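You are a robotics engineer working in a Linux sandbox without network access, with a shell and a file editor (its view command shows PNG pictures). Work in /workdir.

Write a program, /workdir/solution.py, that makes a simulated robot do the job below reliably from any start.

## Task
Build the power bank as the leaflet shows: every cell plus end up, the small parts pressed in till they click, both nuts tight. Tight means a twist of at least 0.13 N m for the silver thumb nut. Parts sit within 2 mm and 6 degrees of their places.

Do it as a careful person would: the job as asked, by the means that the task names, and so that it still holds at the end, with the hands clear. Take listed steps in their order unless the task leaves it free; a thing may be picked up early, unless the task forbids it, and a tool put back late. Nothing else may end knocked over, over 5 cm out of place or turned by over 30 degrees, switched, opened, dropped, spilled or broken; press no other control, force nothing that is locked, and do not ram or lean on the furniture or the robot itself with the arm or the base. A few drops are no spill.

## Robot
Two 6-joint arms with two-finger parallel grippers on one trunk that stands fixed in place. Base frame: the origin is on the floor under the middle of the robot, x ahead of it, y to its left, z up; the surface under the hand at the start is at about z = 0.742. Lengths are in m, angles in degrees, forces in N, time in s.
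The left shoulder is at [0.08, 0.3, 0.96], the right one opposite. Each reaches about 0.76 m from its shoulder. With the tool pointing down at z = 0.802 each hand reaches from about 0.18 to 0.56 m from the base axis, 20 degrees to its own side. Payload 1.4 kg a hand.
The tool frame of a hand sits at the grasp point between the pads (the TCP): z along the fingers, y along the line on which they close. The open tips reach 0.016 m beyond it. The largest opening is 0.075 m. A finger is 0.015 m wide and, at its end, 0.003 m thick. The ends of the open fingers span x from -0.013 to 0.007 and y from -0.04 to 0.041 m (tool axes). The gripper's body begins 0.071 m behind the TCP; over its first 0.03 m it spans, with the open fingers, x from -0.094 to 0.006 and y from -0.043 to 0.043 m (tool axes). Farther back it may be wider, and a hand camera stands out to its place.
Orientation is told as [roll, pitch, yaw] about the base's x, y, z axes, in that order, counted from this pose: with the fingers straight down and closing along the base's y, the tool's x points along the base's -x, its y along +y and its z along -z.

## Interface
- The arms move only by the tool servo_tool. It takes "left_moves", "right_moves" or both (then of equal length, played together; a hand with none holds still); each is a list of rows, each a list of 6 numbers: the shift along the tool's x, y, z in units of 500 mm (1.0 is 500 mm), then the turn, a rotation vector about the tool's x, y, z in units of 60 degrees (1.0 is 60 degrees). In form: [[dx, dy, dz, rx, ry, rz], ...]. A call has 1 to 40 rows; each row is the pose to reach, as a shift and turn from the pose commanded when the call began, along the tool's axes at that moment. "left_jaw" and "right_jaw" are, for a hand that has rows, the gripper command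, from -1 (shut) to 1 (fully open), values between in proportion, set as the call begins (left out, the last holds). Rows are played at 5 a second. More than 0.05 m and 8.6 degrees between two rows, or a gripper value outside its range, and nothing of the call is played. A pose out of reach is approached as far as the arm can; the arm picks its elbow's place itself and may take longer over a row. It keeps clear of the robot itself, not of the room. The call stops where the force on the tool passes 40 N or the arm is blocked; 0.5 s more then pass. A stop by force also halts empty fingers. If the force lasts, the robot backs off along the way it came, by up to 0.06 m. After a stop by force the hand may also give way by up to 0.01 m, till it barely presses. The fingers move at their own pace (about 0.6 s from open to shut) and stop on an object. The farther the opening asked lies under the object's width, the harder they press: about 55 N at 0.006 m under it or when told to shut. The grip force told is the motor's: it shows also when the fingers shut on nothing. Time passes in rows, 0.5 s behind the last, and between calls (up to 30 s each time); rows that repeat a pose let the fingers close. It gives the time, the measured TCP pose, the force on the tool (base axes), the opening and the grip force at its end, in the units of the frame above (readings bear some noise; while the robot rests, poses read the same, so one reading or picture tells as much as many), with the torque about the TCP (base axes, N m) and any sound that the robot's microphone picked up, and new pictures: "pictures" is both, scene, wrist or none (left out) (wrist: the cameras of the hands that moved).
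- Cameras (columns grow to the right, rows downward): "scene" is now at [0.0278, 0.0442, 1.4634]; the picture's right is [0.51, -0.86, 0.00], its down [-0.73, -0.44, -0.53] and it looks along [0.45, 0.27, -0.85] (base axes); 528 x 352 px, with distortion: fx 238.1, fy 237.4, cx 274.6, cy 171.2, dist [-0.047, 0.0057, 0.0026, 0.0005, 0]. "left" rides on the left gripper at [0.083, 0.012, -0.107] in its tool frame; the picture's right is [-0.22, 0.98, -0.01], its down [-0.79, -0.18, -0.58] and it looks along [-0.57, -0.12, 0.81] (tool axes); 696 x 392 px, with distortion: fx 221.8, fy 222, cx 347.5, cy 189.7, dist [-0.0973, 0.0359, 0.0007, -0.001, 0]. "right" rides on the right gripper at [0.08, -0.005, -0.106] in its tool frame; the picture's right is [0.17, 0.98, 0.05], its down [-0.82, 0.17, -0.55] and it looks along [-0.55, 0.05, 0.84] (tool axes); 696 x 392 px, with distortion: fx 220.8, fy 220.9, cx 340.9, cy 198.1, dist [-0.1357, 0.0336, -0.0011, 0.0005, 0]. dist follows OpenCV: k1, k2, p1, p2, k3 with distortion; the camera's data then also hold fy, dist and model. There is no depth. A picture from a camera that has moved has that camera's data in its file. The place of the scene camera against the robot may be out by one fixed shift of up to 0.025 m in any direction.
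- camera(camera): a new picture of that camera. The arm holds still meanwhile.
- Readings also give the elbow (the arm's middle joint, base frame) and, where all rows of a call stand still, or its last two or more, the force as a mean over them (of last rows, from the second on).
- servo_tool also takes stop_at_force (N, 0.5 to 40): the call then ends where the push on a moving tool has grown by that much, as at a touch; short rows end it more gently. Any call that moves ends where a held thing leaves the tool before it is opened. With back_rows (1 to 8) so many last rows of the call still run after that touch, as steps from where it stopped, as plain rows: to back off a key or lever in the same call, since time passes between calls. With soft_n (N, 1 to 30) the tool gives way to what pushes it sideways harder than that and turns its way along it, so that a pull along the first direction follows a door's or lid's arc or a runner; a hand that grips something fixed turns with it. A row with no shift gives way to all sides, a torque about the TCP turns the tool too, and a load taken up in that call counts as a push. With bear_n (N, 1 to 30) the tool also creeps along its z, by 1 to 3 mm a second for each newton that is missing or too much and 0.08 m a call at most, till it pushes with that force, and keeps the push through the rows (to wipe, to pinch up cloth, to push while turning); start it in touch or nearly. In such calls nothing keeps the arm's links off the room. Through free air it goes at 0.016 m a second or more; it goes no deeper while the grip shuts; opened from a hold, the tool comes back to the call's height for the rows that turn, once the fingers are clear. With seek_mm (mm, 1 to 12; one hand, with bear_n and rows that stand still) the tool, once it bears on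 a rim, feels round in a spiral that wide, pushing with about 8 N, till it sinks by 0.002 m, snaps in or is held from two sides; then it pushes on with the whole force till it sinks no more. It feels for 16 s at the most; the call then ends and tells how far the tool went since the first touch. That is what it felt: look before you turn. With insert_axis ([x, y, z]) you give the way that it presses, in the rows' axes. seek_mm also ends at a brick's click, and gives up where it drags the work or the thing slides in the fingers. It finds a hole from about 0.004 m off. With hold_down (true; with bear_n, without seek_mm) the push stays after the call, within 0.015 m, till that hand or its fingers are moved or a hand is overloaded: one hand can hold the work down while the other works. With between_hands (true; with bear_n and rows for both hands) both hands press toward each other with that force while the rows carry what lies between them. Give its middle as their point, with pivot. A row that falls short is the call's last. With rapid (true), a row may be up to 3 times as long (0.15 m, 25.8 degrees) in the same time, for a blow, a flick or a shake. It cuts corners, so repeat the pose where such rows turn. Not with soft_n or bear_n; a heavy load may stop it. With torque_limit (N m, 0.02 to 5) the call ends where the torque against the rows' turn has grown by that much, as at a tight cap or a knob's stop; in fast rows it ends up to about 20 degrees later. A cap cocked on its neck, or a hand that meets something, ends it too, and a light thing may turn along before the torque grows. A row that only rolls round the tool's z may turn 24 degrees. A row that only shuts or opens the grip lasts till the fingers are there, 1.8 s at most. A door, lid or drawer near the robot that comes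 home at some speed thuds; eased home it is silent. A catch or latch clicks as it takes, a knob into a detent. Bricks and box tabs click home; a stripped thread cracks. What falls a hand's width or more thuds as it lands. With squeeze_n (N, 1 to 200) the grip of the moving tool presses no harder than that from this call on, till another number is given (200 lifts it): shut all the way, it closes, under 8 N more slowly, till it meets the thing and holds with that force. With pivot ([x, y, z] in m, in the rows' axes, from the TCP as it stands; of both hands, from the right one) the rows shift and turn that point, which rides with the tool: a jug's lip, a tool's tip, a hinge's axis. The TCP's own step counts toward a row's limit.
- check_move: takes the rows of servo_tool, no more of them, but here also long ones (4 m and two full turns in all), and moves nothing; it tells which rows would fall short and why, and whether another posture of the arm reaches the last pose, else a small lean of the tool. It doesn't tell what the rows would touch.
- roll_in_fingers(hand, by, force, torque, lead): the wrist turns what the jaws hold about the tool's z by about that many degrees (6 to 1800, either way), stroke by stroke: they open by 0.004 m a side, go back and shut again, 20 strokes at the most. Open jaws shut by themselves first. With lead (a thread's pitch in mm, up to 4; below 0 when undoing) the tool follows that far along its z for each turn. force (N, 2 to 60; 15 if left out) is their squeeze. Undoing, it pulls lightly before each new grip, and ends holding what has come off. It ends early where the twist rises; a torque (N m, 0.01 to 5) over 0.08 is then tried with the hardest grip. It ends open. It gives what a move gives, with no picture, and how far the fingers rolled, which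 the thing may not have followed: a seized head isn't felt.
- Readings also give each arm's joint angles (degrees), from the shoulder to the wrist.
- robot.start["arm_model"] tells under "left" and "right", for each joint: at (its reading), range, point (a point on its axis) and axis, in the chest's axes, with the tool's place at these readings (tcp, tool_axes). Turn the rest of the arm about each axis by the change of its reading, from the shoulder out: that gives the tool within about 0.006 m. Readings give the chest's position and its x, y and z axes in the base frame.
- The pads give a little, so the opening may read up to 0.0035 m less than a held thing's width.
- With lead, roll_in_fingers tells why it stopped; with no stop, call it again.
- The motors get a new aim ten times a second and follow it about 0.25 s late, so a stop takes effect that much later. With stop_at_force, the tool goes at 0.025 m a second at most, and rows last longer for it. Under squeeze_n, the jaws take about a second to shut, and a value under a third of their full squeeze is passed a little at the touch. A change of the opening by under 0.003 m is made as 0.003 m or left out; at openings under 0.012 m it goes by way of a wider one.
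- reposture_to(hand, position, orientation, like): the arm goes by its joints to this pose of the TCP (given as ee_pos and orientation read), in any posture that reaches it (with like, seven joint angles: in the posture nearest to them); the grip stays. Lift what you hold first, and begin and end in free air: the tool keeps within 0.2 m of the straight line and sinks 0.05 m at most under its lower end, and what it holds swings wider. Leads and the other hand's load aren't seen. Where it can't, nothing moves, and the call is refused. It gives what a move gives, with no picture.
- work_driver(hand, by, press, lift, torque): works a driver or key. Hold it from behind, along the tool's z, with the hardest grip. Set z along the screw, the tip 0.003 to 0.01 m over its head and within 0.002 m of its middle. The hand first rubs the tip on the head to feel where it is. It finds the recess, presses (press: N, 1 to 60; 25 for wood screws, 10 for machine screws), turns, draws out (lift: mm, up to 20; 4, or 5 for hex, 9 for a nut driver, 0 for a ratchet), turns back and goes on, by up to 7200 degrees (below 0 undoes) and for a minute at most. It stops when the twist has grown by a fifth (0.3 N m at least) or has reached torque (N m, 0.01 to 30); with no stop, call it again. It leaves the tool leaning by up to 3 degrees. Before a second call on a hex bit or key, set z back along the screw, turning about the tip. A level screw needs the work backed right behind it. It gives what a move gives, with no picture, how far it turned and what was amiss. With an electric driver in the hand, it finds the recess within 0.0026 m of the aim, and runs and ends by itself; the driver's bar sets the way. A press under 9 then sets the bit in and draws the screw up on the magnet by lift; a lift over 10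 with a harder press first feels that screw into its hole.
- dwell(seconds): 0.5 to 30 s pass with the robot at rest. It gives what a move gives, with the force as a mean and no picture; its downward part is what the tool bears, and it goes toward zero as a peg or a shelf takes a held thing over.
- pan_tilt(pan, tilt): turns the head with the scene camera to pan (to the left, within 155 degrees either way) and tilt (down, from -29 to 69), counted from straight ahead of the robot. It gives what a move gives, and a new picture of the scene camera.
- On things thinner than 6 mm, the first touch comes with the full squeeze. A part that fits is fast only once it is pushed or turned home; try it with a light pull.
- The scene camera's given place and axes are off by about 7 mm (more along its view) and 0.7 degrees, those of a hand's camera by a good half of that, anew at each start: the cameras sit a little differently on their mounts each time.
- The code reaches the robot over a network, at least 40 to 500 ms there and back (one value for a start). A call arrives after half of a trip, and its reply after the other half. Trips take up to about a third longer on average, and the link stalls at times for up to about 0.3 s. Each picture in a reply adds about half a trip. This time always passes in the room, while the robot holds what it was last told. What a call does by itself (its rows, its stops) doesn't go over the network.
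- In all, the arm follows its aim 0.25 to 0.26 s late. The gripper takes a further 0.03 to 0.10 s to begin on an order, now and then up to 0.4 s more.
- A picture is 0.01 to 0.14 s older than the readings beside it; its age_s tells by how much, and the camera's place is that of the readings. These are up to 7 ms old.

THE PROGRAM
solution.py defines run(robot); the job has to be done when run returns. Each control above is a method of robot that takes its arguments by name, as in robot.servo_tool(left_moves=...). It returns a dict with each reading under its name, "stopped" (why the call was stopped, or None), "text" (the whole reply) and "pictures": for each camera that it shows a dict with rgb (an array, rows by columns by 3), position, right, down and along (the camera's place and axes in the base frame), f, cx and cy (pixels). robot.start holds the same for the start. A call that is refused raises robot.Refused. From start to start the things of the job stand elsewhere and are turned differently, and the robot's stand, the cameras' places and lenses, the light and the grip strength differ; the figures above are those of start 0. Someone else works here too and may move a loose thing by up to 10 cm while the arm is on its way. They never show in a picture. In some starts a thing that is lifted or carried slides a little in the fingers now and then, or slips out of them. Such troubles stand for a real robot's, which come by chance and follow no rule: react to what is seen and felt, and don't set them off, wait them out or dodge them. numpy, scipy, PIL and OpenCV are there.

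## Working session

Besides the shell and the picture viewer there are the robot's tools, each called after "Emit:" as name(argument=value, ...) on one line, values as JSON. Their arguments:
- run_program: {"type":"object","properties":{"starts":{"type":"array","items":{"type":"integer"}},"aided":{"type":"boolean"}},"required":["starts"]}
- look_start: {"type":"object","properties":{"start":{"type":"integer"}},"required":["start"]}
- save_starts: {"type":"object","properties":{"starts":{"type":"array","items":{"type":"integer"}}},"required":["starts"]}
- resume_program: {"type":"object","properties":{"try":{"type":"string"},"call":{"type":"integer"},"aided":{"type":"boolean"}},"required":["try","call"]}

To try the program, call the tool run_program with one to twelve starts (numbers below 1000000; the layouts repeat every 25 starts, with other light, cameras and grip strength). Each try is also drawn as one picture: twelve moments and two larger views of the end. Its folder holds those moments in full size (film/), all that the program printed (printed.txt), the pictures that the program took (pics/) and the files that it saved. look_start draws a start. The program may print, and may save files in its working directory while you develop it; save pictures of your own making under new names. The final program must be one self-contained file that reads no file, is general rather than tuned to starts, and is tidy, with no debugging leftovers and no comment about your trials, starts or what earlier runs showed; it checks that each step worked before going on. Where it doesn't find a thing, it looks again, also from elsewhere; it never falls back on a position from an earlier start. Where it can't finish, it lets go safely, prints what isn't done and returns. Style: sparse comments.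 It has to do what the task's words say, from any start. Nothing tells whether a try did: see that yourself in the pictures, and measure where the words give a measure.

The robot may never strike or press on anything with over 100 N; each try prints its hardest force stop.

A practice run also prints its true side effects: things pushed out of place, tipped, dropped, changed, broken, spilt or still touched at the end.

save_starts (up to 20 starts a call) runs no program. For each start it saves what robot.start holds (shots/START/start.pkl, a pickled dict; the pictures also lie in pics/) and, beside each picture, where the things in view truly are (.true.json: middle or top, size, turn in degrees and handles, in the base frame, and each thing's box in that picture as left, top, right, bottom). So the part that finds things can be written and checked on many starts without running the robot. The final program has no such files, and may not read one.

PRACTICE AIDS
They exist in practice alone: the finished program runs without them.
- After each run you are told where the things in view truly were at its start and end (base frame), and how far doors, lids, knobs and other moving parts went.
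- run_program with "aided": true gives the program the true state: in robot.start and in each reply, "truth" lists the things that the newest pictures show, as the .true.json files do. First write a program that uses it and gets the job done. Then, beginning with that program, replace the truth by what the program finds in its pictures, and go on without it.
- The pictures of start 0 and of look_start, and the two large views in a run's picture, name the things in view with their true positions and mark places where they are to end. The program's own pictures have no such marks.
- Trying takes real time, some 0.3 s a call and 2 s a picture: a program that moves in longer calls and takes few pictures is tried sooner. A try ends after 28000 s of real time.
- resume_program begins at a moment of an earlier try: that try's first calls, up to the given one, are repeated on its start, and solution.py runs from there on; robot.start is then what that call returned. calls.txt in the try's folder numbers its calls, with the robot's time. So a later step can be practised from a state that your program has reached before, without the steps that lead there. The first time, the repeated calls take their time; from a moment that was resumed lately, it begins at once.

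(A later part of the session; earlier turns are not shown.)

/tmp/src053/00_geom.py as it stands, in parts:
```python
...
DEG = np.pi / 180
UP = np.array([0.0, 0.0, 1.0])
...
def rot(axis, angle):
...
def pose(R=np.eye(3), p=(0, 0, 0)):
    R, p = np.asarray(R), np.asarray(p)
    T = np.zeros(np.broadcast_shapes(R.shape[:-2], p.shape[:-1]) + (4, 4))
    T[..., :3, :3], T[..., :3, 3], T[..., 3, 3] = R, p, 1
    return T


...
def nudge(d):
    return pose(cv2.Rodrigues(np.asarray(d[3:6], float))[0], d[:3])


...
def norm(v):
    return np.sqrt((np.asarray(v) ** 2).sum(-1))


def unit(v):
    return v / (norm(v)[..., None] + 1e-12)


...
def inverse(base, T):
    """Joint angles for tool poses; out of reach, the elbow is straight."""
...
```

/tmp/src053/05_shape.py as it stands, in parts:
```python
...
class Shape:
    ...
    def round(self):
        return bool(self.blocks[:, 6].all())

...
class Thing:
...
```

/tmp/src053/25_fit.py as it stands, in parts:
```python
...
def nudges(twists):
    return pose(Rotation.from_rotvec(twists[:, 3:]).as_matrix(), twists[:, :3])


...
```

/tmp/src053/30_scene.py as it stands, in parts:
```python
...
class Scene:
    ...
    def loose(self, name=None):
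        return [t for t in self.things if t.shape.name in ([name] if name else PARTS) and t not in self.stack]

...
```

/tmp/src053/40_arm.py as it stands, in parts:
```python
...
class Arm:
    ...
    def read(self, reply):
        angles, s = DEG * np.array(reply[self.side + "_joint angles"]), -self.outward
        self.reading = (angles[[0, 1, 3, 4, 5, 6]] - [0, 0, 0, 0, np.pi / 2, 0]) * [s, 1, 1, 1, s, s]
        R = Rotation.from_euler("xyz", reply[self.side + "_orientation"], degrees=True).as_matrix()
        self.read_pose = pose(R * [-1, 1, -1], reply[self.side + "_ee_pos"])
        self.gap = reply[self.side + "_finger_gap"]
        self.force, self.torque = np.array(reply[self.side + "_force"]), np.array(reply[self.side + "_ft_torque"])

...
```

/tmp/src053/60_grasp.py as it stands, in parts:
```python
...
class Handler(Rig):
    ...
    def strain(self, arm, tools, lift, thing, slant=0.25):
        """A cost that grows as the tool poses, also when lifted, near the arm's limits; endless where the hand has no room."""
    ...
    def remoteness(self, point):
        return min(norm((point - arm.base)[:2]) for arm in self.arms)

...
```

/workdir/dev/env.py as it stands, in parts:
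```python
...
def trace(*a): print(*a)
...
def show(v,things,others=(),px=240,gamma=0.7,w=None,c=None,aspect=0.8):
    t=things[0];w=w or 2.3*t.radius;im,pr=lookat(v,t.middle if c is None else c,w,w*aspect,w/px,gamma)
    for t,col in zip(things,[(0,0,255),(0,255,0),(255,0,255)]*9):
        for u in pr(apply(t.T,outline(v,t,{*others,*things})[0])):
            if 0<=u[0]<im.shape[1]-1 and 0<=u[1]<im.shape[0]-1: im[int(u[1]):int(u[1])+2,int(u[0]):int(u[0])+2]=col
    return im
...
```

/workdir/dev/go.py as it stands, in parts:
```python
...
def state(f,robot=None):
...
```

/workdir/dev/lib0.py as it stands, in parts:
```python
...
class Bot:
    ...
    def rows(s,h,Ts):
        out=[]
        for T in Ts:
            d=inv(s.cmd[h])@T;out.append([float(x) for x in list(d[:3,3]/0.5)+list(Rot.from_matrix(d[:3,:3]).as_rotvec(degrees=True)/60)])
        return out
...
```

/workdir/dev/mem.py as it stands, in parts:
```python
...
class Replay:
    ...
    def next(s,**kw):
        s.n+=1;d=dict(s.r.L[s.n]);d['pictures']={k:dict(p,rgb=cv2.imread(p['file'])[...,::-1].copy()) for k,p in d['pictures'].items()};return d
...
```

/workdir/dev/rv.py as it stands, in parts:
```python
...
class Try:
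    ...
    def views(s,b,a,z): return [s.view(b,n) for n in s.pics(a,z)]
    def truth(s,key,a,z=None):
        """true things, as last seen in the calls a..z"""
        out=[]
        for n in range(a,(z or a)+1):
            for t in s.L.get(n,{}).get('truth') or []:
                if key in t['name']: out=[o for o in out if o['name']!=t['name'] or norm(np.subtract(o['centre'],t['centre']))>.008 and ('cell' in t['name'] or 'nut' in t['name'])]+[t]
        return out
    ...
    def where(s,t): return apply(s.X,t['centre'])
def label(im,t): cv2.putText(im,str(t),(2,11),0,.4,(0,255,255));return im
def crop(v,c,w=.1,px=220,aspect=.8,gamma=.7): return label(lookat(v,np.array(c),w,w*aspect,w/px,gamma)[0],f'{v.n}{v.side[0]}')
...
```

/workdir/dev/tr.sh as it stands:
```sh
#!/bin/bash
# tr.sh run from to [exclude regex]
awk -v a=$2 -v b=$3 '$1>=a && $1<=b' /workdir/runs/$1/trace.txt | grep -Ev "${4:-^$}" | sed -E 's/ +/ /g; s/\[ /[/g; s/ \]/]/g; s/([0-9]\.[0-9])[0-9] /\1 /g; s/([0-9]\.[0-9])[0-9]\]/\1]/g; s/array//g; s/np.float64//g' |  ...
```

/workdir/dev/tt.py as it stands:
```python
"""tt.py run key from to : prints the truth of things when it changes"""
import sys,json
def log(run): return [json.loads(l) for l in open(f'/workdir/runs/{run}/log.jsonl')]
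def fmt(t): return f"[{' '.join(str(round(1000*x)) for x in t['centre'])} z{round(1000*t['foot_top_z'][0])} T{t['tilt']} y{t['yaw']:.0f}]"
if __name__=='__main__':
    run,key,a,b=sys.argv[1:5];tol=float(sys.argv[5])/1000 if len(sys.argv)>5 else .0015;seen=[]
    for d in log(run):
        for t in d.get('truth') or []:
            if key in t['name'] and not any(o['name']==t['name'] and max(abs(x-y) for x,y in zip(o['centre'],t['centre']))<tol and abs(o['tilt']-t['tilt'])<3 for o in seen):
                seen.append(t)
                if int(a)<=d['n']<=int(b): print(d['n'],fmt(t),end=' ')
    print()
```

```bash
cd /workdir && grep -h " coax" runs/04[4-9]*/trace.txt runs/053*/trace.txt -H | grep -E "nut|port|dome|button|chip" | sed -E 's/runs.//; s/_start/./; s/.trace.txt//; s/ +/ /g; s/(\.[0-9])[0-9]+ /\1 /g' | cut -c1-150; dev/r <<'E'
ims=[]
for run,name,key in (('053.306','nut','nut'),('053.323','nut','nut'),('053.319','port block','port'),('053.300','port block','port')):
    t=Try(run);L=open(t.dir+'/trace.txt').read().split('\n')
    ns=[int(l.split()[0]) for l in L if ' coax '+name in l]
    for n in ns[:1]:
        b=t.state(n);x=max(b.scene.loose(name),key=lambda x:b.remoteness(x.middle));print(run,n,x.middle/MM,b.remoteness(x.middle),b.scene.level)
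        e=int(next(l for l in L if ' review '+name in l and int(l.split()[0])>n).split()[0])
        V=t.views(b,n,e);ims+=[crop(v,x.middle,.12,230) for v in V[-6:]]
        last=None
        for k in range(n,e+1):
            c=[((t.where(y)-x.middle)/MM).round().astype(int).tolist()+[y['tilt']] for y in t.truth(key,k) if norm(t.where(y)-x.middle)<.15]
            if c and c!=last: print('  ',k,c);last=c
out(ims)
E
```

```text
046.0:61 coax port block left 9.5 [ 34.0 -21. 0.9 0. 0. 0. ] [-24.3 74.9 49.5 12.3 11.4 99.05] 45
046.10:133 coax dome right 7.6 [-29.8 3.1 0.8 0. 0. 0. ] [ 20.6 76.0 45.7 15.6 -13.7 -101.76] 45
046.10:153 coax dome right 7.0 [-19.9 1.3 0.6 0. 0. 0. ] [ 21.2 73.0 52.3 12.2 -13.3 -101.5 ] 45
046.23:102 coax nut right 7.5 [-19.9 1.9 0.5 0. 0. 0. ] [ 10.7 74.7 49.0 18.9 -12.4 -102.83] 40
046.23:122 coax nut right 5.7 [-18.5 7.4 0.7 0. 0. 0. ] [ 10.9 74.8 45.6 27.0 -11.1 -103.8 ] 35
046.3:85 coax nut left 9.2 [-19.9 1.3 0.5 0. 0. 0. ] [-25.0 76.1 43.7 22.2 -9.2 -99.8 ] 40
046.3:122 coax nut left 8.8 [-19.2 -22.9 1.3 0. 0. 0. ] [-24.7 76.3 46.3 14.4 -9.9 -98.81] 45
046.5:370 coax button right 10.2 [72.2 -0.6 69.1 0. 0. 0. ] [29.5 82.0 43.7 -0.0 -8.8 60.23] 55
046.5:388 coax button left 4.7 [30.5 -0.7 25.7 0. 0. 0. ] [-36.2 71.7 49.0 48.1 -16.3 103.27] 20
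047.103:876 coax nut right 8.1 [-20.2 -45.6 1.7 0. 0. 0. ] [ 25.6 77.8 43.6 15.5 -10.4 -97.92] 45
047.122:1125 coax nut right 9.4 [-59.6 1. -5.9 0. 0. 0. ] [ 25.4 73.1 54.5 9.3 -10.5 -98.31] 45
048.200:578 coax port block left [ 69.1 -10.7 0.7 0. 0. 0. ] [-25.1 74.7 51.8 8.5 4.6 102.23] 46 0.64
048.200:623 coax port block left [-14.8 30.4 -21.3 0. 0. 0. ] [-16.5 66.6 68.9 -4.4 17.7 101.03] 52 0.633
048.200:641 coax port block left [ -0.2 1.8 -19.9 0. 0. 0. ] [-13.4 68.2 55.8 17.7 17.3 92.47] 42 0.631
048.200:654 coax port block left [-17.5 -9.4 -1.3 0. 0. 0. ] [ -9.0 70.4 53.6 19.6 5.3 -97.66] 38 0.633
048.200:670 coax port block left [21. 66.7 -1.1 0. 0. 0. ] [ -4.6 70.8 65.8 -7.1 22.4 -79.67] 55 0.617
048.206:776 coax port block right [-12.3 15.7 -0.1 0. 0. 0. ] [31.9 49.6 80.2 51.4 0.4 87.58] 2 0.433
048.219:691 coax port block left [-76.6 -16. -16.4 0. 0. 0. ] [-23.4 73.7 50.1 16.2 10.9 95.06] 41 0.621
048.219:706 coax port block left [-56.8 -19.2 0.5 0. 0. 0. ] [-23.3 73.5 51.7 13.1 10.1 87.67] 43 0.635
048.219:723 coax port block left [ -1.5 16.5 -11.1 0. 0. 0. ] [-17.6 67.9 52.3 18.2 -3.5 -11.11] 42 0.613
048.219:742 coax port block left [15.9 7.7 -9.2 0. 0. 0. ] [-17.5 70.7 49.6 14.2 -7.1 -2.24] 46 0.633
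048.219:760 coax port block left [ -0.4 7.5 -18.5 0. 0. 0. ] [-16.3 71.1 49.2 24.4 -16.5 -91.59] 39 0.631
048.219:813 coax port block left [ 0.9 39.9 0.4 0. 0. 0. ] [ -19.4 73.5 51.3 17.7 -2.5 -102.61] 38 0.638
048.223:1113 coax nut right [-29.6 4.6 1.2 0. 0. 0. ] [ 12.9 74.2 52.9 12.2 -1.5 -100.99] 42 0.643
048.223:1289 coax nut left [-119.9 1.4 -3.5 0. 0. 0. ] [-13.6 81.9 24.6 56. 21.3 -25.69] 28 0.537
048.223:1325 coax nut right [46.5 -0.3 37.8 0. 0. 0. ] [30.0 64.7 62.5 18.2 1.5 87.8 ] 36 0.561
049.200:529 coax port block left [-67.8 -17.0 0.8 0. 0. 0. ] [-24.7 76.7 45.0 17.2 6.1 103.82] 42 0.642
049.200:548 coax port block left [ 78.7 -14.0 0.1 0. 0. 0. ] [-24.6 77.3 46.7 9.7 5.6 97.81] 47 0.637
049.200:585 coax port block left [87.9 19.0 0.5 0. 0. 0. ] [-21.5 76.5 47.6 10.2 -10.8 -92.23] 48 0.633
049.200:620 coax port block left [ -1.2 33.1 -49.9 0. 0. 0. ] [-26.4 76.5 45.3 16.2 7.9 98.87] 43 0.629
049.205:1410 coax button right [-16.5 11.2 0.3 0. 0. 0. ] [ 24.1 86.2 37.8 -0.8 -20.2 55.65] 60 0.612
049.205:1435 coax button left [-46.1 -17.0 34.4 0. 0. 0. ] [-17.1 75.0 40.7 33.7 24.2 56.15] 38 0.611
049.205:1472 coax button right [83.1 -0.8 34.4 0. 0. 0. ] [ 30.5 84.0 36.7 16.7 -4.3 112.25] 43 0.584
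049.205:1503 coax button left [ -5.1 -89.8 -0.0 0. 0. 0. ] [ -7.7 80.8 35.0 44.7 31.7 -48.34] 37 0.561
049.205:1544 coax button left [-22.2 -1.1 -66.3 0. 0. 0. ] [ -9.8 76.4 38.3 44.8 14.9 -51.94] 26 0.535
049.205:1578 coax button left [ 48.5 -4.3 -98.6 0. 0. 0. ] [-11.2 79.1 31.4 53.1 18.7 -26.67] 25 0.529
049.206:1136 coax nut right [ -37.2 -103.4 4.5 0. 0. 0. ] [18.4 85.4 33.2 7.2 11.1 81.79] 56 0.664
049.223:1790 coax nut right [-25.8 15.1 1.0 0. 0. 0. ] [ 12.5 77.5 44. 21.2 -2.1 -105.24] 38 0.649
053.300:543 coax port block left [-51.4 30.8 0.4 0. 0. 0. ] [-23.9 76.9 45.1 15.8 9.3 102.58] 44 0.634
053.303:1273 coax nut right [-19.8 -22.5 0.8 0. 0. 0. ] [ 24.7 76.7 48.4 9.4 -11.1 -103.86] 48 0.667
053.306:1005 coax nut right [-68.1 -98.7 1.8 0. 0. 0. ] [19.7 87.6 29.2 8.2 16.2 79.33] 58 0.658
053.306:1129 coax nut left [-108.7 0.7 16.4 0. 0. 0. ] [-15.7 67.0 47.1 18.1 -12.0 -97.9 ] 50 0.642
053.306:1152 coax nut left [-96.8 0.0 -25.0 0. 0. 0. ] [-8.8 60.8 50.6 22.1 -2.0 -0.98] 48 0.541
053.309:1619 coax button right [ 14.1 -14.1 0.2 0. 0. 0. ] [32.8 42.7 93.7 41.8 1.3 40.83] 4 0.405
053.319:661 coax port block left [ 66.7 13.6 -16.2 0. 0. 0. ] [-24.0 75.7 43.6 23.5 7.8 96.47] 38 0.628
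053.319:699 coax port block left [-4.3 19.5 0.3 0. 0. 0. ] [-20.9 74.1 47.3 20.3 16.8 86.44] 41 0.65
053.323:1048 coax nut right [-29.9 1.8 0.8 0. 0. 0. ] [ 9.2 74.5 50.0 16.7 8.1 103.24] 41 0.644
053.306 1005 [750.68 -56.56 753.81] 0.7323226384030758 0.7474718632849573
   1005 [[2, -2, 0, 0]]
   1015 [[1, -2, 0, 0]]
   1016 [[-2, -14, 3, 90]]
053.323 1048 [ 722.17 -179.44  740.36] 0.6730611023594484 0.7333871390209369
   1048 [[-1, 2, 0, 0]]
   1058 [[-22, 0, 3, 57]]
053.319 661 [687.52  51.42 741.51] 0.6749632450758939 0.7331969398971195
   661 [[0, 0, 0, 14]]
   671 [[-6, 3, -1, 0]]
053.300 543 [691.1   23.92 749.01] 0.6888410399678955 0.7418450855666285
   543 [[1, -1, 0, 0]]
   554 [[3, 0, 0, 0]]
   555 [[-57, 1, 0, 0]]
```

View /workdir/v/a.png

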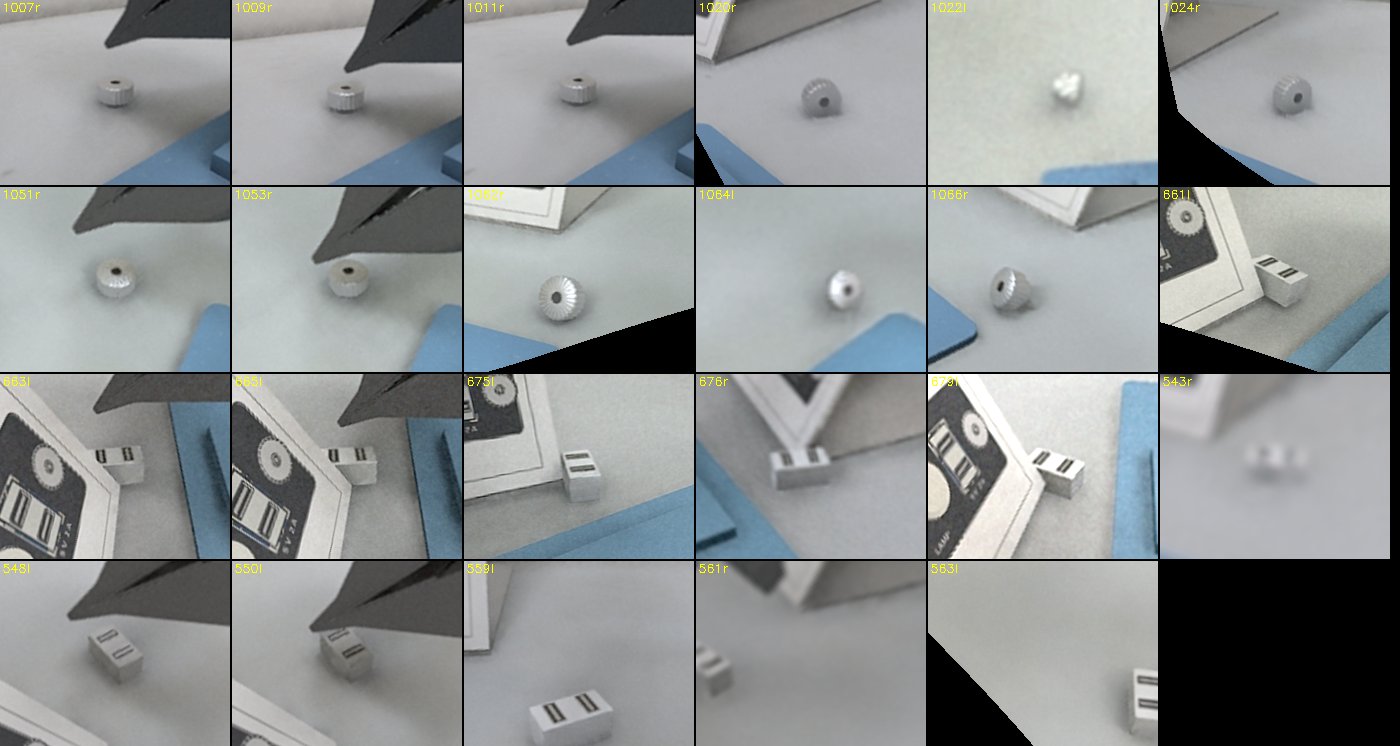

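```bash
cd /workdir && sed -n '/^def tool_axes/,/^def [a-s]/p' src/00_geom.py | head -20; grep -n "LIMIT\|^HAND\|^UPPER\|^FORE" src/00_geom.py; sed -n '/^def joint_room/,/^$/p' src/00_geom.py; dev/r <<'E'
t=Try('053.306');b=t.state(1005);arm=b.arms[1];s=b.scene;nut=s.loose('nut')[0]
rad=unit((nut.middle-arm.base)*[1,1,0]);print(b.remoteness(nut.middle))
for sign in 1,-1:
  o=[]
  for inward in (0,10,20,30,45,60,75,90):
    way=rot(2,sign*(90+inward)*DEG)@rad;perp=np.cross(UP,way);best=(0,)
    for kind in range(3):
      base=np.c_[way,-perp,-UP]@rot(2,[0,np.pi/2,-np.pi/2][kind])
      for tilt in (-20,-10,0,10,20,30):
        for lean in range(-66,67,3):
          R=cv2.Rodrigues(perp*tilt*DEG)[0]@cv2.Rodrigues(way*lean*DEG)[0]@base
          d=np.arange(.64,.77,.002);tip=arm.base*[1,1,0]+d[:,None]*rad-.014*way+(s.level+.004)*UP
          T=pose(R,tip-R@[.0065*(kind==0),0,.0142]+.004*R[:,2]*[1,1,0])
          ok=np.isfinite(b.strain(arm,T,.01,nut,1))
          if ok.any(): best=max(best,(round(d[ok].max(),3),kind,tilt,lean))
    o.append((inward,*map(float,best)))
  print(o)
E
```

```text
def tool_axes(yaw, tilt, roll=0.0):
    """Fingers down, leaned by tilt away from the camera towards the direction yaw."""
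    return rot(2, yaw) @ rot(0, roll) @ rot(1, np.pi - np.asarray(tilt))


# ---------------------------------------------------------------- arm kinematics

UPPER, FORE, CRANK = 0.264, np.hypot(0.245, 0.06), np.arctan2(0.06, 0.245)
SHOULDER, WRIST = 0.02, 0.074
HAND = np.array([0.044, 0.0, 0.1663])


def chain(base, q):
117:UPPER, FORE, CRANK = 0.264, np.hypot(0.245, 0.06), np.arctan2(0.06, 0.245)
119:HAND = np.array([0.044, 0.0, 0.1663])
def joint_room(q):
    low, high = DEG * np.array([[-100, -60, 22, -88, -88, -118], [100, 118, 154, 88, 88, 118]])
    return (np.minimum(q - low, high - q) * [1, 1, 0.5, 1, 1, 1]).min(-1)

0.7323226384030758
[(0, 0.728, 0.0, 20.0, -54.0), (10, 0.73, 0.0, 20.0, -60.0), (20, 0.714, 0.0, 20.0, -60.0), (30, 0.696, 0.0, 30.0, -48.0), (45, 0.69, 2.0, 30.0, -42.0), (60, 0.678, 2.0, 30.0, -42.0), (75, 0.654, 2.0, 30.0, -33.0), (90, 0.642, 1.0, 30.0, 12.0)]
[(0, 0.744, 0.0, 20.0, 63.0), (10, 0.734, 0.0, 20.0, 63.0), (20, 0.718, 0.0, 20.0, 63.0), (30, 0.7, 0.0, 30.0, 51.0), (45, 0.69, 1.0, 30.0, 42.0), (60, 0.676, 1.0, 30.0, 39.0), (75, 0.654, 1.0, 30.0, 39.0), (90, 0.642, 1.0, 30.0, 12.0)]
```

```bash
cd /workdir && dev/r <<'E'
import re
allz=[]
for d in sorted(glob.glob('runs/053_*')):
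    t=Try(os.path.basename(d));L=open(d+'/trace.txt').read().split('\n');step=0
    for i,l in enumerate(L):
        if ' ADV ' in l: step=int(l.split()[2])
        if ' sunk ' in l:
            n=int(l.split()[0]);v=np.array(re.sub(r'[\[\]]',' ',l).split()[2:5],float);allz.append((step,*v))
            if v[2]<-2.4:
                m=int(L[i-1].split()[0]);side=next(k for k in t.L[m]['pictures']);w=re.sub(r'[\[\]]',' ',L[i-1]).split()[2:5]
                J=np.array([t.L[k][side+'_joint angles'] for k in range(m,n+1)])[:,[0,1,3,4,5,6]];z=np.array([t.L[k][side+'_ee_pos'][2] for k in range(m,n+1)])
                print(d[-3:],n,step,v,'z',((z-z[-1])/MM+v[2]).round(1),'dq',(J[-1]-J[-2]).round(1)[1:4],'q',J[0].round()[1:4])
A=np.array(allz);print(len(A),np.percentile(A[:,3],(2,5,10,25,50,75,90,98)),np.percentile(norm(A[:,1:3]),(50,75,90,98)))
E
```

```text
301 463 8 [-2.31  0.35 -4.66] z [18.9 -4.7] dq [ 1.   2.8 -1.4] q [82. 30. 53.]
303 1023 12 [-2.58 -0.06 -4.93] z [ 7.5 -4.9] dq [-0.2  3.1 -2.2] q [75. 39. 54.]
304 889 12 [-3.51  2.15 -3.96] z [11.5  6.5 -4. ] dq [ 0.   1.6 -0.8] q [82. 23. 10.]
304 930 12 [ -4.61  -3.42 -11.81] z [  6.8 -11.8] dq [ 0.2  2.6 -1.3] q [84. 18. 14.]
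304 978 12 [-23.28 -10.2   -4.02] z [16. -4.] dq [ 1.2  1.  -0.4] q [82. 17. 21.]
304 1186 14 [-1.62  0.38 -2.98] z [13.2  2.6 -3. ] dq [ 0.   1.2 -0.6] q [59. 35. 76.]
304 1438 17 [ 0.3  -2.09 -2.41] z [ 7.2  2.9  2.5  1.3 -2.4] dq [ 0.6 -0.1  0.1] q [ 35. 106.  36.]
306 582 9 [-0.08 -1.95 -2.42] z [20.4 -2.4] dq [ 1.5  1.6 -0.8] q [83. 22. 63.]
306 1128 15 [ -2.24   0.99 -13.43] z [  2.5 -13.4] dq [-0.1  3.4 -2.3] q [80. 24. 16.]
306 1239 15 [-1.58 -0.47 -3.97] z [ 8.7  3.1  1.1  1.3 -4. ] dq [0.3 0.2 0.1] q [63. 37. 37.]
307 753 12 [-0.45  0.04 -2.72] z [11.8  4.7 -2.7] dq [ 0.9 -0.5  0.4] q [71. 44. 38.]
309 999 13 [ 0.29 -4.83 -7.51] z [27.8 -7.5] dq [ 0.6  5.5 -3.2] q [81. 16. 44.]
310 827 8 [-1.23  1.49 -4.02] z [20.5 -4. ] dq [ 0.4  3.9 -2.3] q [83. 16. 46.]
323 1183 15 [-1.88  0.34 -3.31] z [12.6 -3.3] dq [1.8 0.2 0.2] q [56. 59. 51.]
69 [-10.26  -4.82  -3.98  -1.89  -0.59   0.21   0.53   2.96] [1.54 2.11 2.69 5.42]
```

```bash
cd /workdir && dev/r <<'E'
t=Try('053.303');print(t.L[1023].keys())
def hist(run,side,a,z):
    t=Try(run);m=max(k for k in t.marks if k<=a);b=t.state(m);arm=b.arms[side=='right'];C=arm.command
    for n in range(m+1,z+1):
        d=t.L[n];rows=(d.get('args') or d.get('kw') or {}).get(side+'_moves')
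        if rows:
            C=C@nudge(np.array(rows[-1])*np.repeat([.5,60*DEG],3));arm.read(d)
            if n>=a: aim=inverse(arm.base,C);print(n,len(rows),'aim',(aim/DEG).round(1),'read-aim',((arm.reading-aim)/DEG).round(1),((arm.read_pose-C)[:3,3]/MM).round(1),round(d['time']-t.L[n-1]['time'],1))
for run,n in (('053.303',1023),('053.301',463),('053.304',930)):
    t=Try(run);side=next(iter(t.L[n-1]['pictures']));print(run,side);hist(run,side,n-12,n+3)
E
```

```text
dict_keys(['stopped', 'text', 'time', 'left_ee_pos', 'left_orientation', 'left_force', 'left_ft_torque', 'left_finger_gap', 'left_gripper_force', 'left_joint angles', 'left_elbow', 'right_ee_pos', 'right_orientation', 'right_force', 'right_ft_torque', 'right_finger_gap', 'right_gripper_force', 'right_joint angles', 'right_elbow', "left joints allow a turn about the tool's z of", 'chest position', 'chest axes', 'head pan, tilt', 'truth', 'call', 'n', 'kw', 'pics', 'tag', 'left_mean force', 'right_mean force', 'pictures'])
053.303 leftTraceback (most recent call last):
  File "/tmp/r_26659.py", line 12, in <module>
    t=Try(run);side=next(iter(t.L[n-1]['pictures']));print(run,side);hist(run,side,n-12,n+3)
                                                                     ~~~~^^^^^^^^^^^^^^^^^^^
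  File "/tmp/r_26659.py", line 10, in hist
    if n>=a: aim=inverse(arm.base,C);print(n,len(rows),'aim',(aim/DEG).round(1),'read-aim',((arm.reading-aim)/DEG).round(1),((arm.read_pose-C)[:3,3]/MM).round(1),round(d['time']-t.L[n-1]['time'],1))
                                                                                                                                                                                  ~~~~~~~~^^^^^^^^
KeyError: 'time'
```

```bash
cd /workdir && cat >> dev/rv.py <<'E'
def hist(run,side,a,z):
    """aims and readings of an arm"""
    t=Try(run);m=max(k for k in t.marks if k<=a);b=t.state(m);arm=b.arms[side=='right'];C=arm.command
    for n in range(m+1,z+1):
        d=t.L[n];rows=(d.get('kw') or {}).get(side+'_moves')
        if rows:
            C=C@nudge(np.array(rows[-1])*np.repeat([.5,60*DEG],3));arm.read(d)
            if n>=a: aim=inverse(arm.base,C);print(n,len(rows),'aim',*(aim/DEG).round(1),'| read-aim',*((arm.reading-aim)/DEG).round(1),'|',*((arm.read_pose-C)[:3,3]/MM).round(1))
E
dev/r <<'E'
for run,n in (('053.303',1023),('053.301',463),('053.304',930)):
    t=Try(run);side=next(iter(t.L[n-1]['pictures']));print(run,side);hist(run,side,n-12,n+3)
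E
```

```text
053.303 left
1011 22 aim -6.1 76.0 38.8 54.0 -44.6 108.6 | read-aim 0.1 -0.5 1.4 -0.6 0.1 -0.3 | -2.3 0.1 -1.8
1013 18 aim -6.1 75.9 38.6 53.9 -44.5 109.3 | read-aim -0.2 -0.0 1.7 -0.4 0.2 -0.3 | -4.9 -1.6 -8.6
1015 18 aim -6.0 75.5 38.4 53.8 -44.5 109.4 | read-aim -0.0 -0.2 1.2 -0.7 0.2 0.1 | -1.3 0.0 -3.2
1017 19 aim -6.1 74.8 39.6 53.6 -44.5 109.0 | read-aim 0.1 0.2 0.9 -0.2 0.2 -0.2 | -3.3 0.2 -6.4
1019 18 aim -6.1 74.5 39.2 53.6 -44.7 109.1 | read-aim -0.2 0.2 -1.4 1.2 0.1 -0.4 | 1.0 -1.6 4.2
1021 18 aim -6.0 74.8 39.7 53.2 -44.5 109.2 | read-aim -0.2 0.3 -0.5 0.8 0.2 -0.1 | -0.6 -1.8 -0.8
1023 7 aim -6.0 75.9 39.7 53.2 -44.5 109.2 | read-aim -0.1 -1.0 2.6 -1.4 0.2 -0.1 | -2.5 -1.4 -2.4
1025 9 aim -6.0 75.9 39.7 53.2 -44.5 109.2 | read-aim -0.2 -0.7 1.8 -0.9 0.1 -0.3 | -1.6 -1.5 -1.1
1026 3 aim -6.0 75.9 39.7 53.2 -44.5 109.2 | read-aim -0.2 -0.6 1.3 -0.2 0.1 -0.3 | -2.4 -1.4 -0.1
053.301 left
451 33 aim 0.1 81.7 29.8 55.7 33.5 -112.5 | read-aim 0.2 -0.8 -0.3 0.8 -0.0 -0.2 | 1.3 1.9 8.1
453 22 aim 0.1 82.3 32.7 51.8 33.6 -112.6 | read-aim -0.1 0.1 -0.8 0.4 -0.2 -0.1 | 1.9 0.2 2.9
455 17 aim 0.0 82.4 33.3 51.7 33.7 -112.6 | read-aim -0.0 0.1 -0.4 0.3 0.0 -0.2 | 0.1 -0.2 0.7
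457 17 aim 0.1 82.3 33.3 51.7 33.6 -112.5 | read-aim 0.0 -0.1 -0.8 0.4 -0.1 -0.1 | 2.5 0.5 4.2
459 18 aim 0.1 81.7 32.6 51.9 33.7 -112.4 | read-aim 0.2 0.2 0.6 -0.1 -0.2 -0.2 | -2.2 2.2 -5.8
461 17 aim 0.0 81.5 32.7 52.0 33.7 -112.5 | read-aim -0.1 0.1 -2.2 1.1 -0.1 -0.0 | 4.4 -0.6 8.8
463 7 aim 0.0 83.7 32.7 52.0 33.7 -112.5 | read-aim -0.0 -1.1 0.6 -0.3 -0.1 -0.0 | 2.3 0.3 7.2
465 9 aim 0.0 83.7 32.7 52.0 33.7 -112.5 | read-aim 0.1 0.1 -1.4 0.5 -0.0 -0.0 | 3.7 0.5 5.8
466 3 aim 0.0 83.7 32.7 52.0 33.7 -112.5 | read-aim -0.0 0.1 -1.1 0.1 0.5 0.5 | 3.2 -1.2 5.3
053.304 right
918 23 aim 22.9 85.4 15.1 15.9 -19.3 -10.7 | read-aim -0.1 -1.4 2.9 -1.7 -0.1 -0.0 | 0.9 -1.2 0.6
920 20 aim 23.2 85.3 15.4 15.5 -18.4 -10.1 | read-aim 0.0 -1.2 3.9 -2.0 0.2 -0.0 | -1.2 -0.8 -7.1
922 20 aim 23.0 84.8 15.9 15.2 -18.9 -10.4 | read-aim -0.0 -0.3 0.5 0.1 0.1 0.1 | -0.8 -0.1 -0.7
924 20 aim 23.2 85.1 15.9 14.8 -18.6 -10.3 | read-aim 0.0 -0.8 2.5 -1.1 0.1 -0.0 | -1.3 -0.9 -5.2
926 20 aim 23.0 84.9 16.1 14.6 -18.9 -10.3 | read-aim 0.2 -0.6 0.4 -0.1 0.1 0.0 | -0.6 2.2 4.0
928 20 aim 23.0 85.0 16.5 14.5 -18.6 -10.2 | read-aim -0.1 -0.6 1.6 -1.0 -0.1 0.0 | 0.2 -1.1 -1.3
930 7 aim 23.0 85.8 16.5 14.5 -18.6 -10.2 | read-aim -0.1 -1.2 4.2 -2.3 -0.1 0.0 | -1.9 -1.8 -9.9
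931 6 aim 22.8 78.3 27.0 11.6 -18.8 -10.3 | read-aim 0.1 1.2 0.5 -0.8 0.1 0.1 | -1.5 0.3 -15.7
933 8 aim 22.6 67.1 32.2 18.9 -19.1 -10.4 | read-aim 0.3 1.1 -0.3 -0.6 0.4 0.3 | -0.0 3.6 -9.8
```

```bash
cd /workdir && dev/r <<'E'
R=[];Z=[]
for d in sorted(glob.glob('runs/053_*')):
    t=Try(os.path.basename(d));b=t.state(0)
    for arm in b.arms:
        side=arm.side;C=arm.command;prev=None
        for n in range(t.marks[0]+1,max(t.L)):
            e=t.L[n];rows=(e.get('kw') or {}).get(side+'_moves')
            if e['call']=='reposture_to' or e['stopped']:
                if e['stopped'] or e['kw']['hand']==side: break
            if rows:
                C=C@nudge(np.array(rows[-1])*np.repeat([.5,60*DEG],3));arm.read(e);aim=inverse(arm.base,C);r=np.array(rows)
                cur=np.r_[aim[2]/DEG,(arm.reading-aim)/DEG,(arm.read_pose-C)[2,3]/MM]
                if len(r)>=15:
                    A=inverse(arm.base,C@inv(nudge(r[-1]*np.repeat([.5,60*DEG],3)))@nudges(r[-4:]*np.repeat([.5,60*DEG],3)))[:,1]/DEG
                    if abs(A[2]-A[3]+.6)<.02: R.append(np.r_[cur,n,int(d[-3:])])
                if abs(r).max()<1e-9 and prev is not None: Z.append(np.r_[cur[0],cur[1:]-prev[1:],len(r)])
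                prev=cur
R,Z=np.array(R),np.array(Z)
for lo,hi in (14,22),(22,30),(30,38),(38,46),(46,55),(55,70),(70,90),(90,130):
    r=R[(R[:,0]>lo)&(R[:,0]<=hi)];z=Z[(Z[:,0]>lo)&(Z[:,0]<=hi)]
    print(lo,len(r),'mean',r[:,[2,3,4,7]].mean(0),'sd',r[:,[1,2,3,4,7]].std(0),'corr',np.corrcoef(r[:,3],r[:,4])[0,1].round(2),'| still',len(z),z[:,[2,3,4,7]].std(0))
E
```

```text
14 0 mean [nan nan nan nan] sd [nan nan nan nan nan] corr nan | still 0 [nan nan nan nan]
22 15 mean [-0.63  1.83 -0.84 -3.41] sd [0.07 0.51 1.76 0.96 6.51] corr -0.99 | still 4 [0.61 1.16 0.88 1.66]
30 22 mean [-0.12  0.45 -0.13 -1.21] sd [0.12 0.39 1.02 0.56 3.45] corr -0.94 | still 13 [0.37 0.59 0.29 2.14]
38 48 mean [ 0.05  0.11  0.04 -1.14] sd [0.1  0.45 0.91 0.54 2.78] corr -0.92 | still 15 [0.16 0.47 0.55 0.88]
46 60 mean [ 0.15  0.12  0.06 -2.16] sd [0.1  0.27 0.54 0.33 2.05] corr -0.85 | still 26 [0.07 0.24 0.27 0.93]
55 175 mean [ 0.26  0.08  0.15 -3.15] sd [0.1  0.25 0.53 0.46 2.34] corr -0.87 | still 52 [0.53 1.08 1.02 0.76]
70 392 mean [ 0.16  0.19  0.03 -2.47] sd [0.1  0.24 0.33 0.3  2.08] corr -0.67 | still 182 [0.08 0.1  0.18 0.6 ]
90 188 mean [ 0.12  0.15  0.02 -1.61] sd [0.1  0.19 0.2  0.22 1.53] corr -0.48 | still 176 [0.07 0.07 0.13 0.49]/tmp/r_26698.py:23: RuntimeWarning: Mean of empty slice.
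  print(lo,len(r),'mean',r[:,[2,3,4,7]].mean(0),'sd',r[:,[1,2,3,4,7]].std(0),'corr',np.corrcoef(r[:,3],r[:,4])[0,1].round(2),'| still',len(z),z[:,[2,3,4,7]].std(0))
numpy/_core/_methods.py:136: RuntimeWarning: invalid value encountered in divide
  ret = um.true_divide(
numpy/_core/_methods.py:222: RuntimeWarning: Degrees of freedom <= 0 for slice
  ret = _var(a, axis=axis, dtype=dtype, out=out, ddof=ddof,
numpy/_core/_methods.py:180: RuntimeWarning: invalid value encountered in divide
  arrmean = um.true_divide(arrmean, div, out=arrmean,
numpy/_core/_methods.py:211: RuntimeWarning: invalid value encountered in divide
  ret = um.true_divide(
numpy/lib/_function_base_impl.py:571: RuntimeWarning: Mean of empty slice.
  avg = a.mean(axis, **keepdims_kw)
numpy/lib/_function_base_impl.py:3057: RuntimeWarning: Degrees of freedom <= 0 for slice
  c = cov(x, y, rowvar, dtype=dtype)
numpy/lib/_function_base_impl.py:2914: RuntimeWarning: divide by zero encountered in divide
  c *= np.true_divide(1, fact)
numpy/lib/_function_base_impl.py:2914: RuntimeWarning: invalid value encountered in multiply
  c *= np.true_divide(1, fact)
```

```bash
cd /workdir && n=$(grep -m1 "ADV 16" runs/053_start309/trace.txt | cut -d' ' -f1); W=150 dev/tr.sh 053_start309 $n 2400 'miss|trim|stroke|ADV|found|lies' | head -75
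```

```text
1592 plan button [568.0 -154.1 756.9] None inf None
1592 shunt button right 6.6 [360. -60. 762.2] -1.0
1596 seen [0.5 -0.2 -0.2] 0.4 0.9 56
1602 seen [0.2 0.5 -0.3] 0.2 0.7 31
1604 gap 11.9 12.0
1605 gauge [0.2 -0.3 -0.0 0.2 -0.1 0.1] [14] 1.0 None
1608 gauge [0.1 -0.3 0.9 1.9 1.5 0.0] [29, 24] 1.0 None
1610 gauge [0.8 -0.9 1.8 0.5 -0.1 -0.0] [26, 22] 0.9 None
1619 review button [364.7 -64.4 750.0] -1 0.4
1619 plan button [364.7 -64.4 750.0] None inf None
1619 make way 16.1
1619 coax button right [14.1 -14.1 0.2 0. 0. 0.] [32.8 42.7 93.7 41.8 1.3 40.8] 4 0.405
1642 review button [381.3 -48.6 755.9] 1 0.0
1642 TROUBLE the button was not what it seemed 
1658 review button [357.0 -69.1 749.1] 1 0.38
1658 plan button [357.0 -69.1 749.1] right 3.7 40
1661 seen [-0.3 0.7 -0.4] 0.2 0.5 0
1665 seen [-0.4 0.9 -0.4] 0.1 0.4 0
1667 gap 11.6 12.0
1668 gauge [-1.8 -0.9 -0.1 -0.2 1.3 0.5] [15] 0.5 None
1674 gauge [1.3 0.2 0.9 4.4 2.9 -0.2] [18, 13] 0.4 (([0.82, -0.51, -0.1]), 0.83, [21, 29], (0.18))
1680 depth [11.0 -16.7 -7.8 -3.4 -0.8 -1.5] [-3.5 -3.2 6.1] hook
1683 gauge [3.3 -2.4 5.5 -4.7 -3.9 -0.9] [11, 14] 0.6 (([0.11, -0.07, 0.0]), 0.79, [12, 14], (0.19))
1693 depth [-0.4 -0.6 -0.5 -0.2 0.4 0.2] [0.1 -0.6 0.4] seek
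1697 depth [0.1 1.2 -0.5 0.0 0.4 0.3] [-0.1 0. 2.7] seek
1701 depth [-1.1 4.5 -0.4 7.0 1.8 2.1] [-3. -3. 2.2] seek
1709 gauge [1.4 -1.7 0.3 -0.9 -0.8 0.3] [20, 16] 0.6 (([-0.43, -0.09, 0.3]), 0.8, [11, 20], (0.24))
1709 gauge [1.7 -1.9 0.2 -2.1 -1.6 0.2] [20, 16] 0.6 (([0.05, -0.07, -0.0]), 0.8, [11, 22], (0.24))
1709 driven 4.2 1.1 9.5
1712 gauge [1.3 0.3 0.4 2.3 0.3 0.0] [10, 6] 0.4 (([-0.03, 0.43, -0.0]), 0.79, [16, 25], (0.23))
1720 depth [9.5 -11.4 -5.6 -2.1 -0.9 -1.3] [-2.3 -2.2 5.1] hook
1728 gauge [0.4 0.8 0.3 2.8 1.5 -0.0] [17, 15] 0.4 (([-0.14, 0.09, 0.1]), 0.81, [22, 37], (0.22))
1738 depth [0.1 -0.7 -0.3 -0.0 -0.6 -0.0] [-4. -1.2 1.1] seek
1742 depth [-0.2 0.7 -5.7 -0.1 -0.4 -0.1] [5.9 3.1 1.7] seek
1742 depth [-0.2 0.7 -5.7 -0.1 -0.4 -0.1] [5.9 3.1 1.7] seek
1743 gauge [1.1 -0.0 1.1 3.3 2.1 -0.1] [10, 9] 0.7 (([0.21, 0.1 , 0.0]), 0.8, [7, 7], (0.21))
1743 driven 0.1 1.1 0.4
1747 inspect button [0.4 0.5 0.7 2.1 0.3 -0.1] [38, 35, 30] 0.3 0
1751 END 5369
```

```bash
cd /workdir && python dev/tt.py 053_start310 "top plate" 1000 1700 | cut -c1-900;python dev/tt.py 053_start310 "sleeve" 1000 1700 | cut -c1-900;  W=150 dev/tr.sh 053_start310 1128 1212 'miss|stroke|ADV|found|lies' | head -75
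```

```text
1077 [614 126 759 z754 T3 y99] 1081 [307 -28 757 z754 T2 y32] 1082 [308 -30 759 z755 T2 y32] 1084 [310 -31 749 z745 T2 y32] 1098 [387 55 906 z889 T14 y8] 1099 [509 105 872 z867 T2 y-77] 1100 [515 108 853 z850 T0 y-81] 1105 [517 108 849 z846 T0 y-80] 1109 [518 107 854 z851 T1 y-80] 1111 [516 107 855 z851 T1 y-80] 1115 [515 107 845 z842 T0 y-80] 1117 [515 107 837 z834 T0 y-80] 1165 [513 106 837 z834 T1 y-80] 1184 [515 107 839 z836 T0 y-81] 1188 [517 107 839 z836 T1 y-81] 1192 [518 108 841 z837 T2 y-81] 1194 [518 111 844 z840 T2 y-83] 1200 [519 129 845 z833 T9 y-92] 1201 [518 131 842 z833 T6 y-94] 1204 [520 133 843 z836 T4 y-99] 1206 [520 130 842 z834 T6 y-99] 1225 [522 128 842 z833 T7 y-108] 1244 [525 128 843 z833 T6 y-111] 1267 [523 130 842 z833 T7 y-115] 1339 [524 126 842 z833 T6 y-119] 1382 [525 124 842 z833 T6 y-122] 1400 [525 122 842 z833 T6 y-122] 1557 [539 126 843 z837 T7 y-128] 155
1028 [515 108 893 z859 T1 y98] 1033 [514 107 881 z847 T1 y99] 1035 [513 108 874 z840 T1 y99] 1037 [516 107 861 z827 T1 y99] 1041 [515 109 856 z822 T1 y99] 1043 [516 108 859 z825 T1 y99] 1045 [515 108 852 z819 T1 y99] 1047 [513 109 810 z776 T1 y99] 1052 [515 107 807 z774 T0 y99] 1056 [517 107 808 z774 T1 y99] 1060 [515 108 804 z770 T0 y99] 1062 [515 107 801 z767 T0 y100] 1168 [513 106 802 z767 T2 y99] 1190 [517 108 805 z771 T2 y99] 1194 [517 111 808 z774 T2 y97] 1200 [522 133 809 z767 T9 y88] 1201 [520 133 806 z767 T6 y85] 1225 [522 133 806 z767 T7 y72] 1244 [524 133 807 z767 T6 y70] 1270 [526 132 806 z767 T7 y64] 1352 [525 130 806 z767 T6 y60] 1379 [526 128 806 z767 T6 y59] 1401 [527 126 806 z767 T6 y58] 1557 [534 128 808 z771 T7 y52] 1559 [539 122 805 z767 T14 y50] 
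1133 seen [0.5 -0.3 -0.2] 0.4 0.8 86
1135 gap 17.6 18.9
1136 gauge [0.1 -0.3 0.1 -0.1 -0.4 0.3] [45] 0.7 None
1141 gauge [-3.3 2.1 1.2 1.8 3.4 0.4] [49, 40] 0.7 (([0.22, -1.09, 0.2]), 0.85, [54, 56], (0.28))
1142 STOP None , approached as far as the arm can: row 3 (row 3: the arm would meet the other arm; short by 0.009 m and 2.0 degrees)
1142 TROUBLE the left arm fell short 
1147 gauge [-2.0 1. 0.6 -0.1 0.8 0.4] [35, 28] 0.5 (([-0.27, 0.05, -0.1]), 0.84, [54, 63], (0.32))
1151 trim [0.3 -0.4 0.3 -0.4] 166
1153 depth [0.3 -0.4 -1.1 0.1 -0.3 -0.0] [-6.2 3.5 0.3] seek
1157 depth [0.3 -0.8 -1.3 0.4 -0.4 -0.0] [0.1 -1.1 3.7] seek
1161 depth [1.2 -1.6 -2.6 -2.8 -2.8 0.7] [-1.6 1.2 1.] seek
1164 gauge [2.3 -1.5 0.2 0.6 0.8 0.2] [32, 28] 0.7 (([0.66, 0.06, -0.6]), 0.85, [48, 56], (0.32))
1164 driven 6.9 3.8 3.5
1167 gauge [3.9 -2.3 0.2 1.4 2.1 -0.0] [29, 27] 0.4 (([-0.09, -1.59, 0.1]), 0.72, [45, 51], (0.32))
1167 gauge [3.8 -2.2 0.4 0.8 2.0 0.5] [29, 28] 0.4 (([-0.02, -0.15, 0.0]), 0.74, [43, 47], (0.32))
1167 driven 8.3 4.0 1.5
1173 gauge [-10.6 7.4 2.1 6.1 9.4 -0.1] [33, 37] 0.2 (([0.39, -2.03, -0.5]), 0.62, [53, 91], (0.23))
1185 trim [-3.9 -3.1 -3.9 -3.1] 138
1187 trim [-2.6 -2.7 -2.6 -2.7] 137
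1189 trim [-1.9 -2.6 -1.9 -2.6] 134
1191 trim [-0.5 -1.5 -0.5 -1.5] 136
1193 trim [0. -1.0 0. -1.0] 131
1199 depth [2.3 -2. 3.6 -0.4 -1.8 0.4] [-3. -1.5 -1.] seek
1203 depth [20.5 -13.4 25.5 -5.1 -5.4 3.5] [0.3 -0.3 -0.5] seek
1207 depth [22.9 -22.2 1.5 -14.1 -9.0 6.6] [-0.4 0.3 0.7] seek
1212 gauge [-1.9 1.0 0.3 2.3 2.5 0.0] [26, 25] 0.3 (([1. , -0.22, -0.6]), 0.16, [60, 90], (0.24))
```

```bash
cd /workdir && dev/r <<'E'
ims=[]
for run,a,z in ('053.310',1136,1168),('053.307',969,1003),('053.309',1358,1378):
    t=Try(run);b=t.state(a+1);arm=next(x for x in b.arms if x.held)
    V=t.views(b,a,z);V=[v for i,v in enumerate(V) if v.side!=arm.side or i==0 or i+1<len(V) and V[i+1].side!=arm.side]
    for v in V[:7]:
        c=[x for x in t.truth('nut',v.n-1,v.n)];x=Thing(arm.held.shape,arm.held.T.copy());near=(v.tool if v.side==arm.side else arm.tool)[:3,3]
        if c: x.T=pose(p=min((t.where(y) for y in c),key=lambda p:norm(p-near))-6.3*MM*UP)
        ims.append(label(show(v,[x],b.scene.stack,200,w=.06),f'{v.n}{v.side[0]} {norm(v.eye-x.middle):.2f}'))
out(ims)
E
```

```text
(no output)
```

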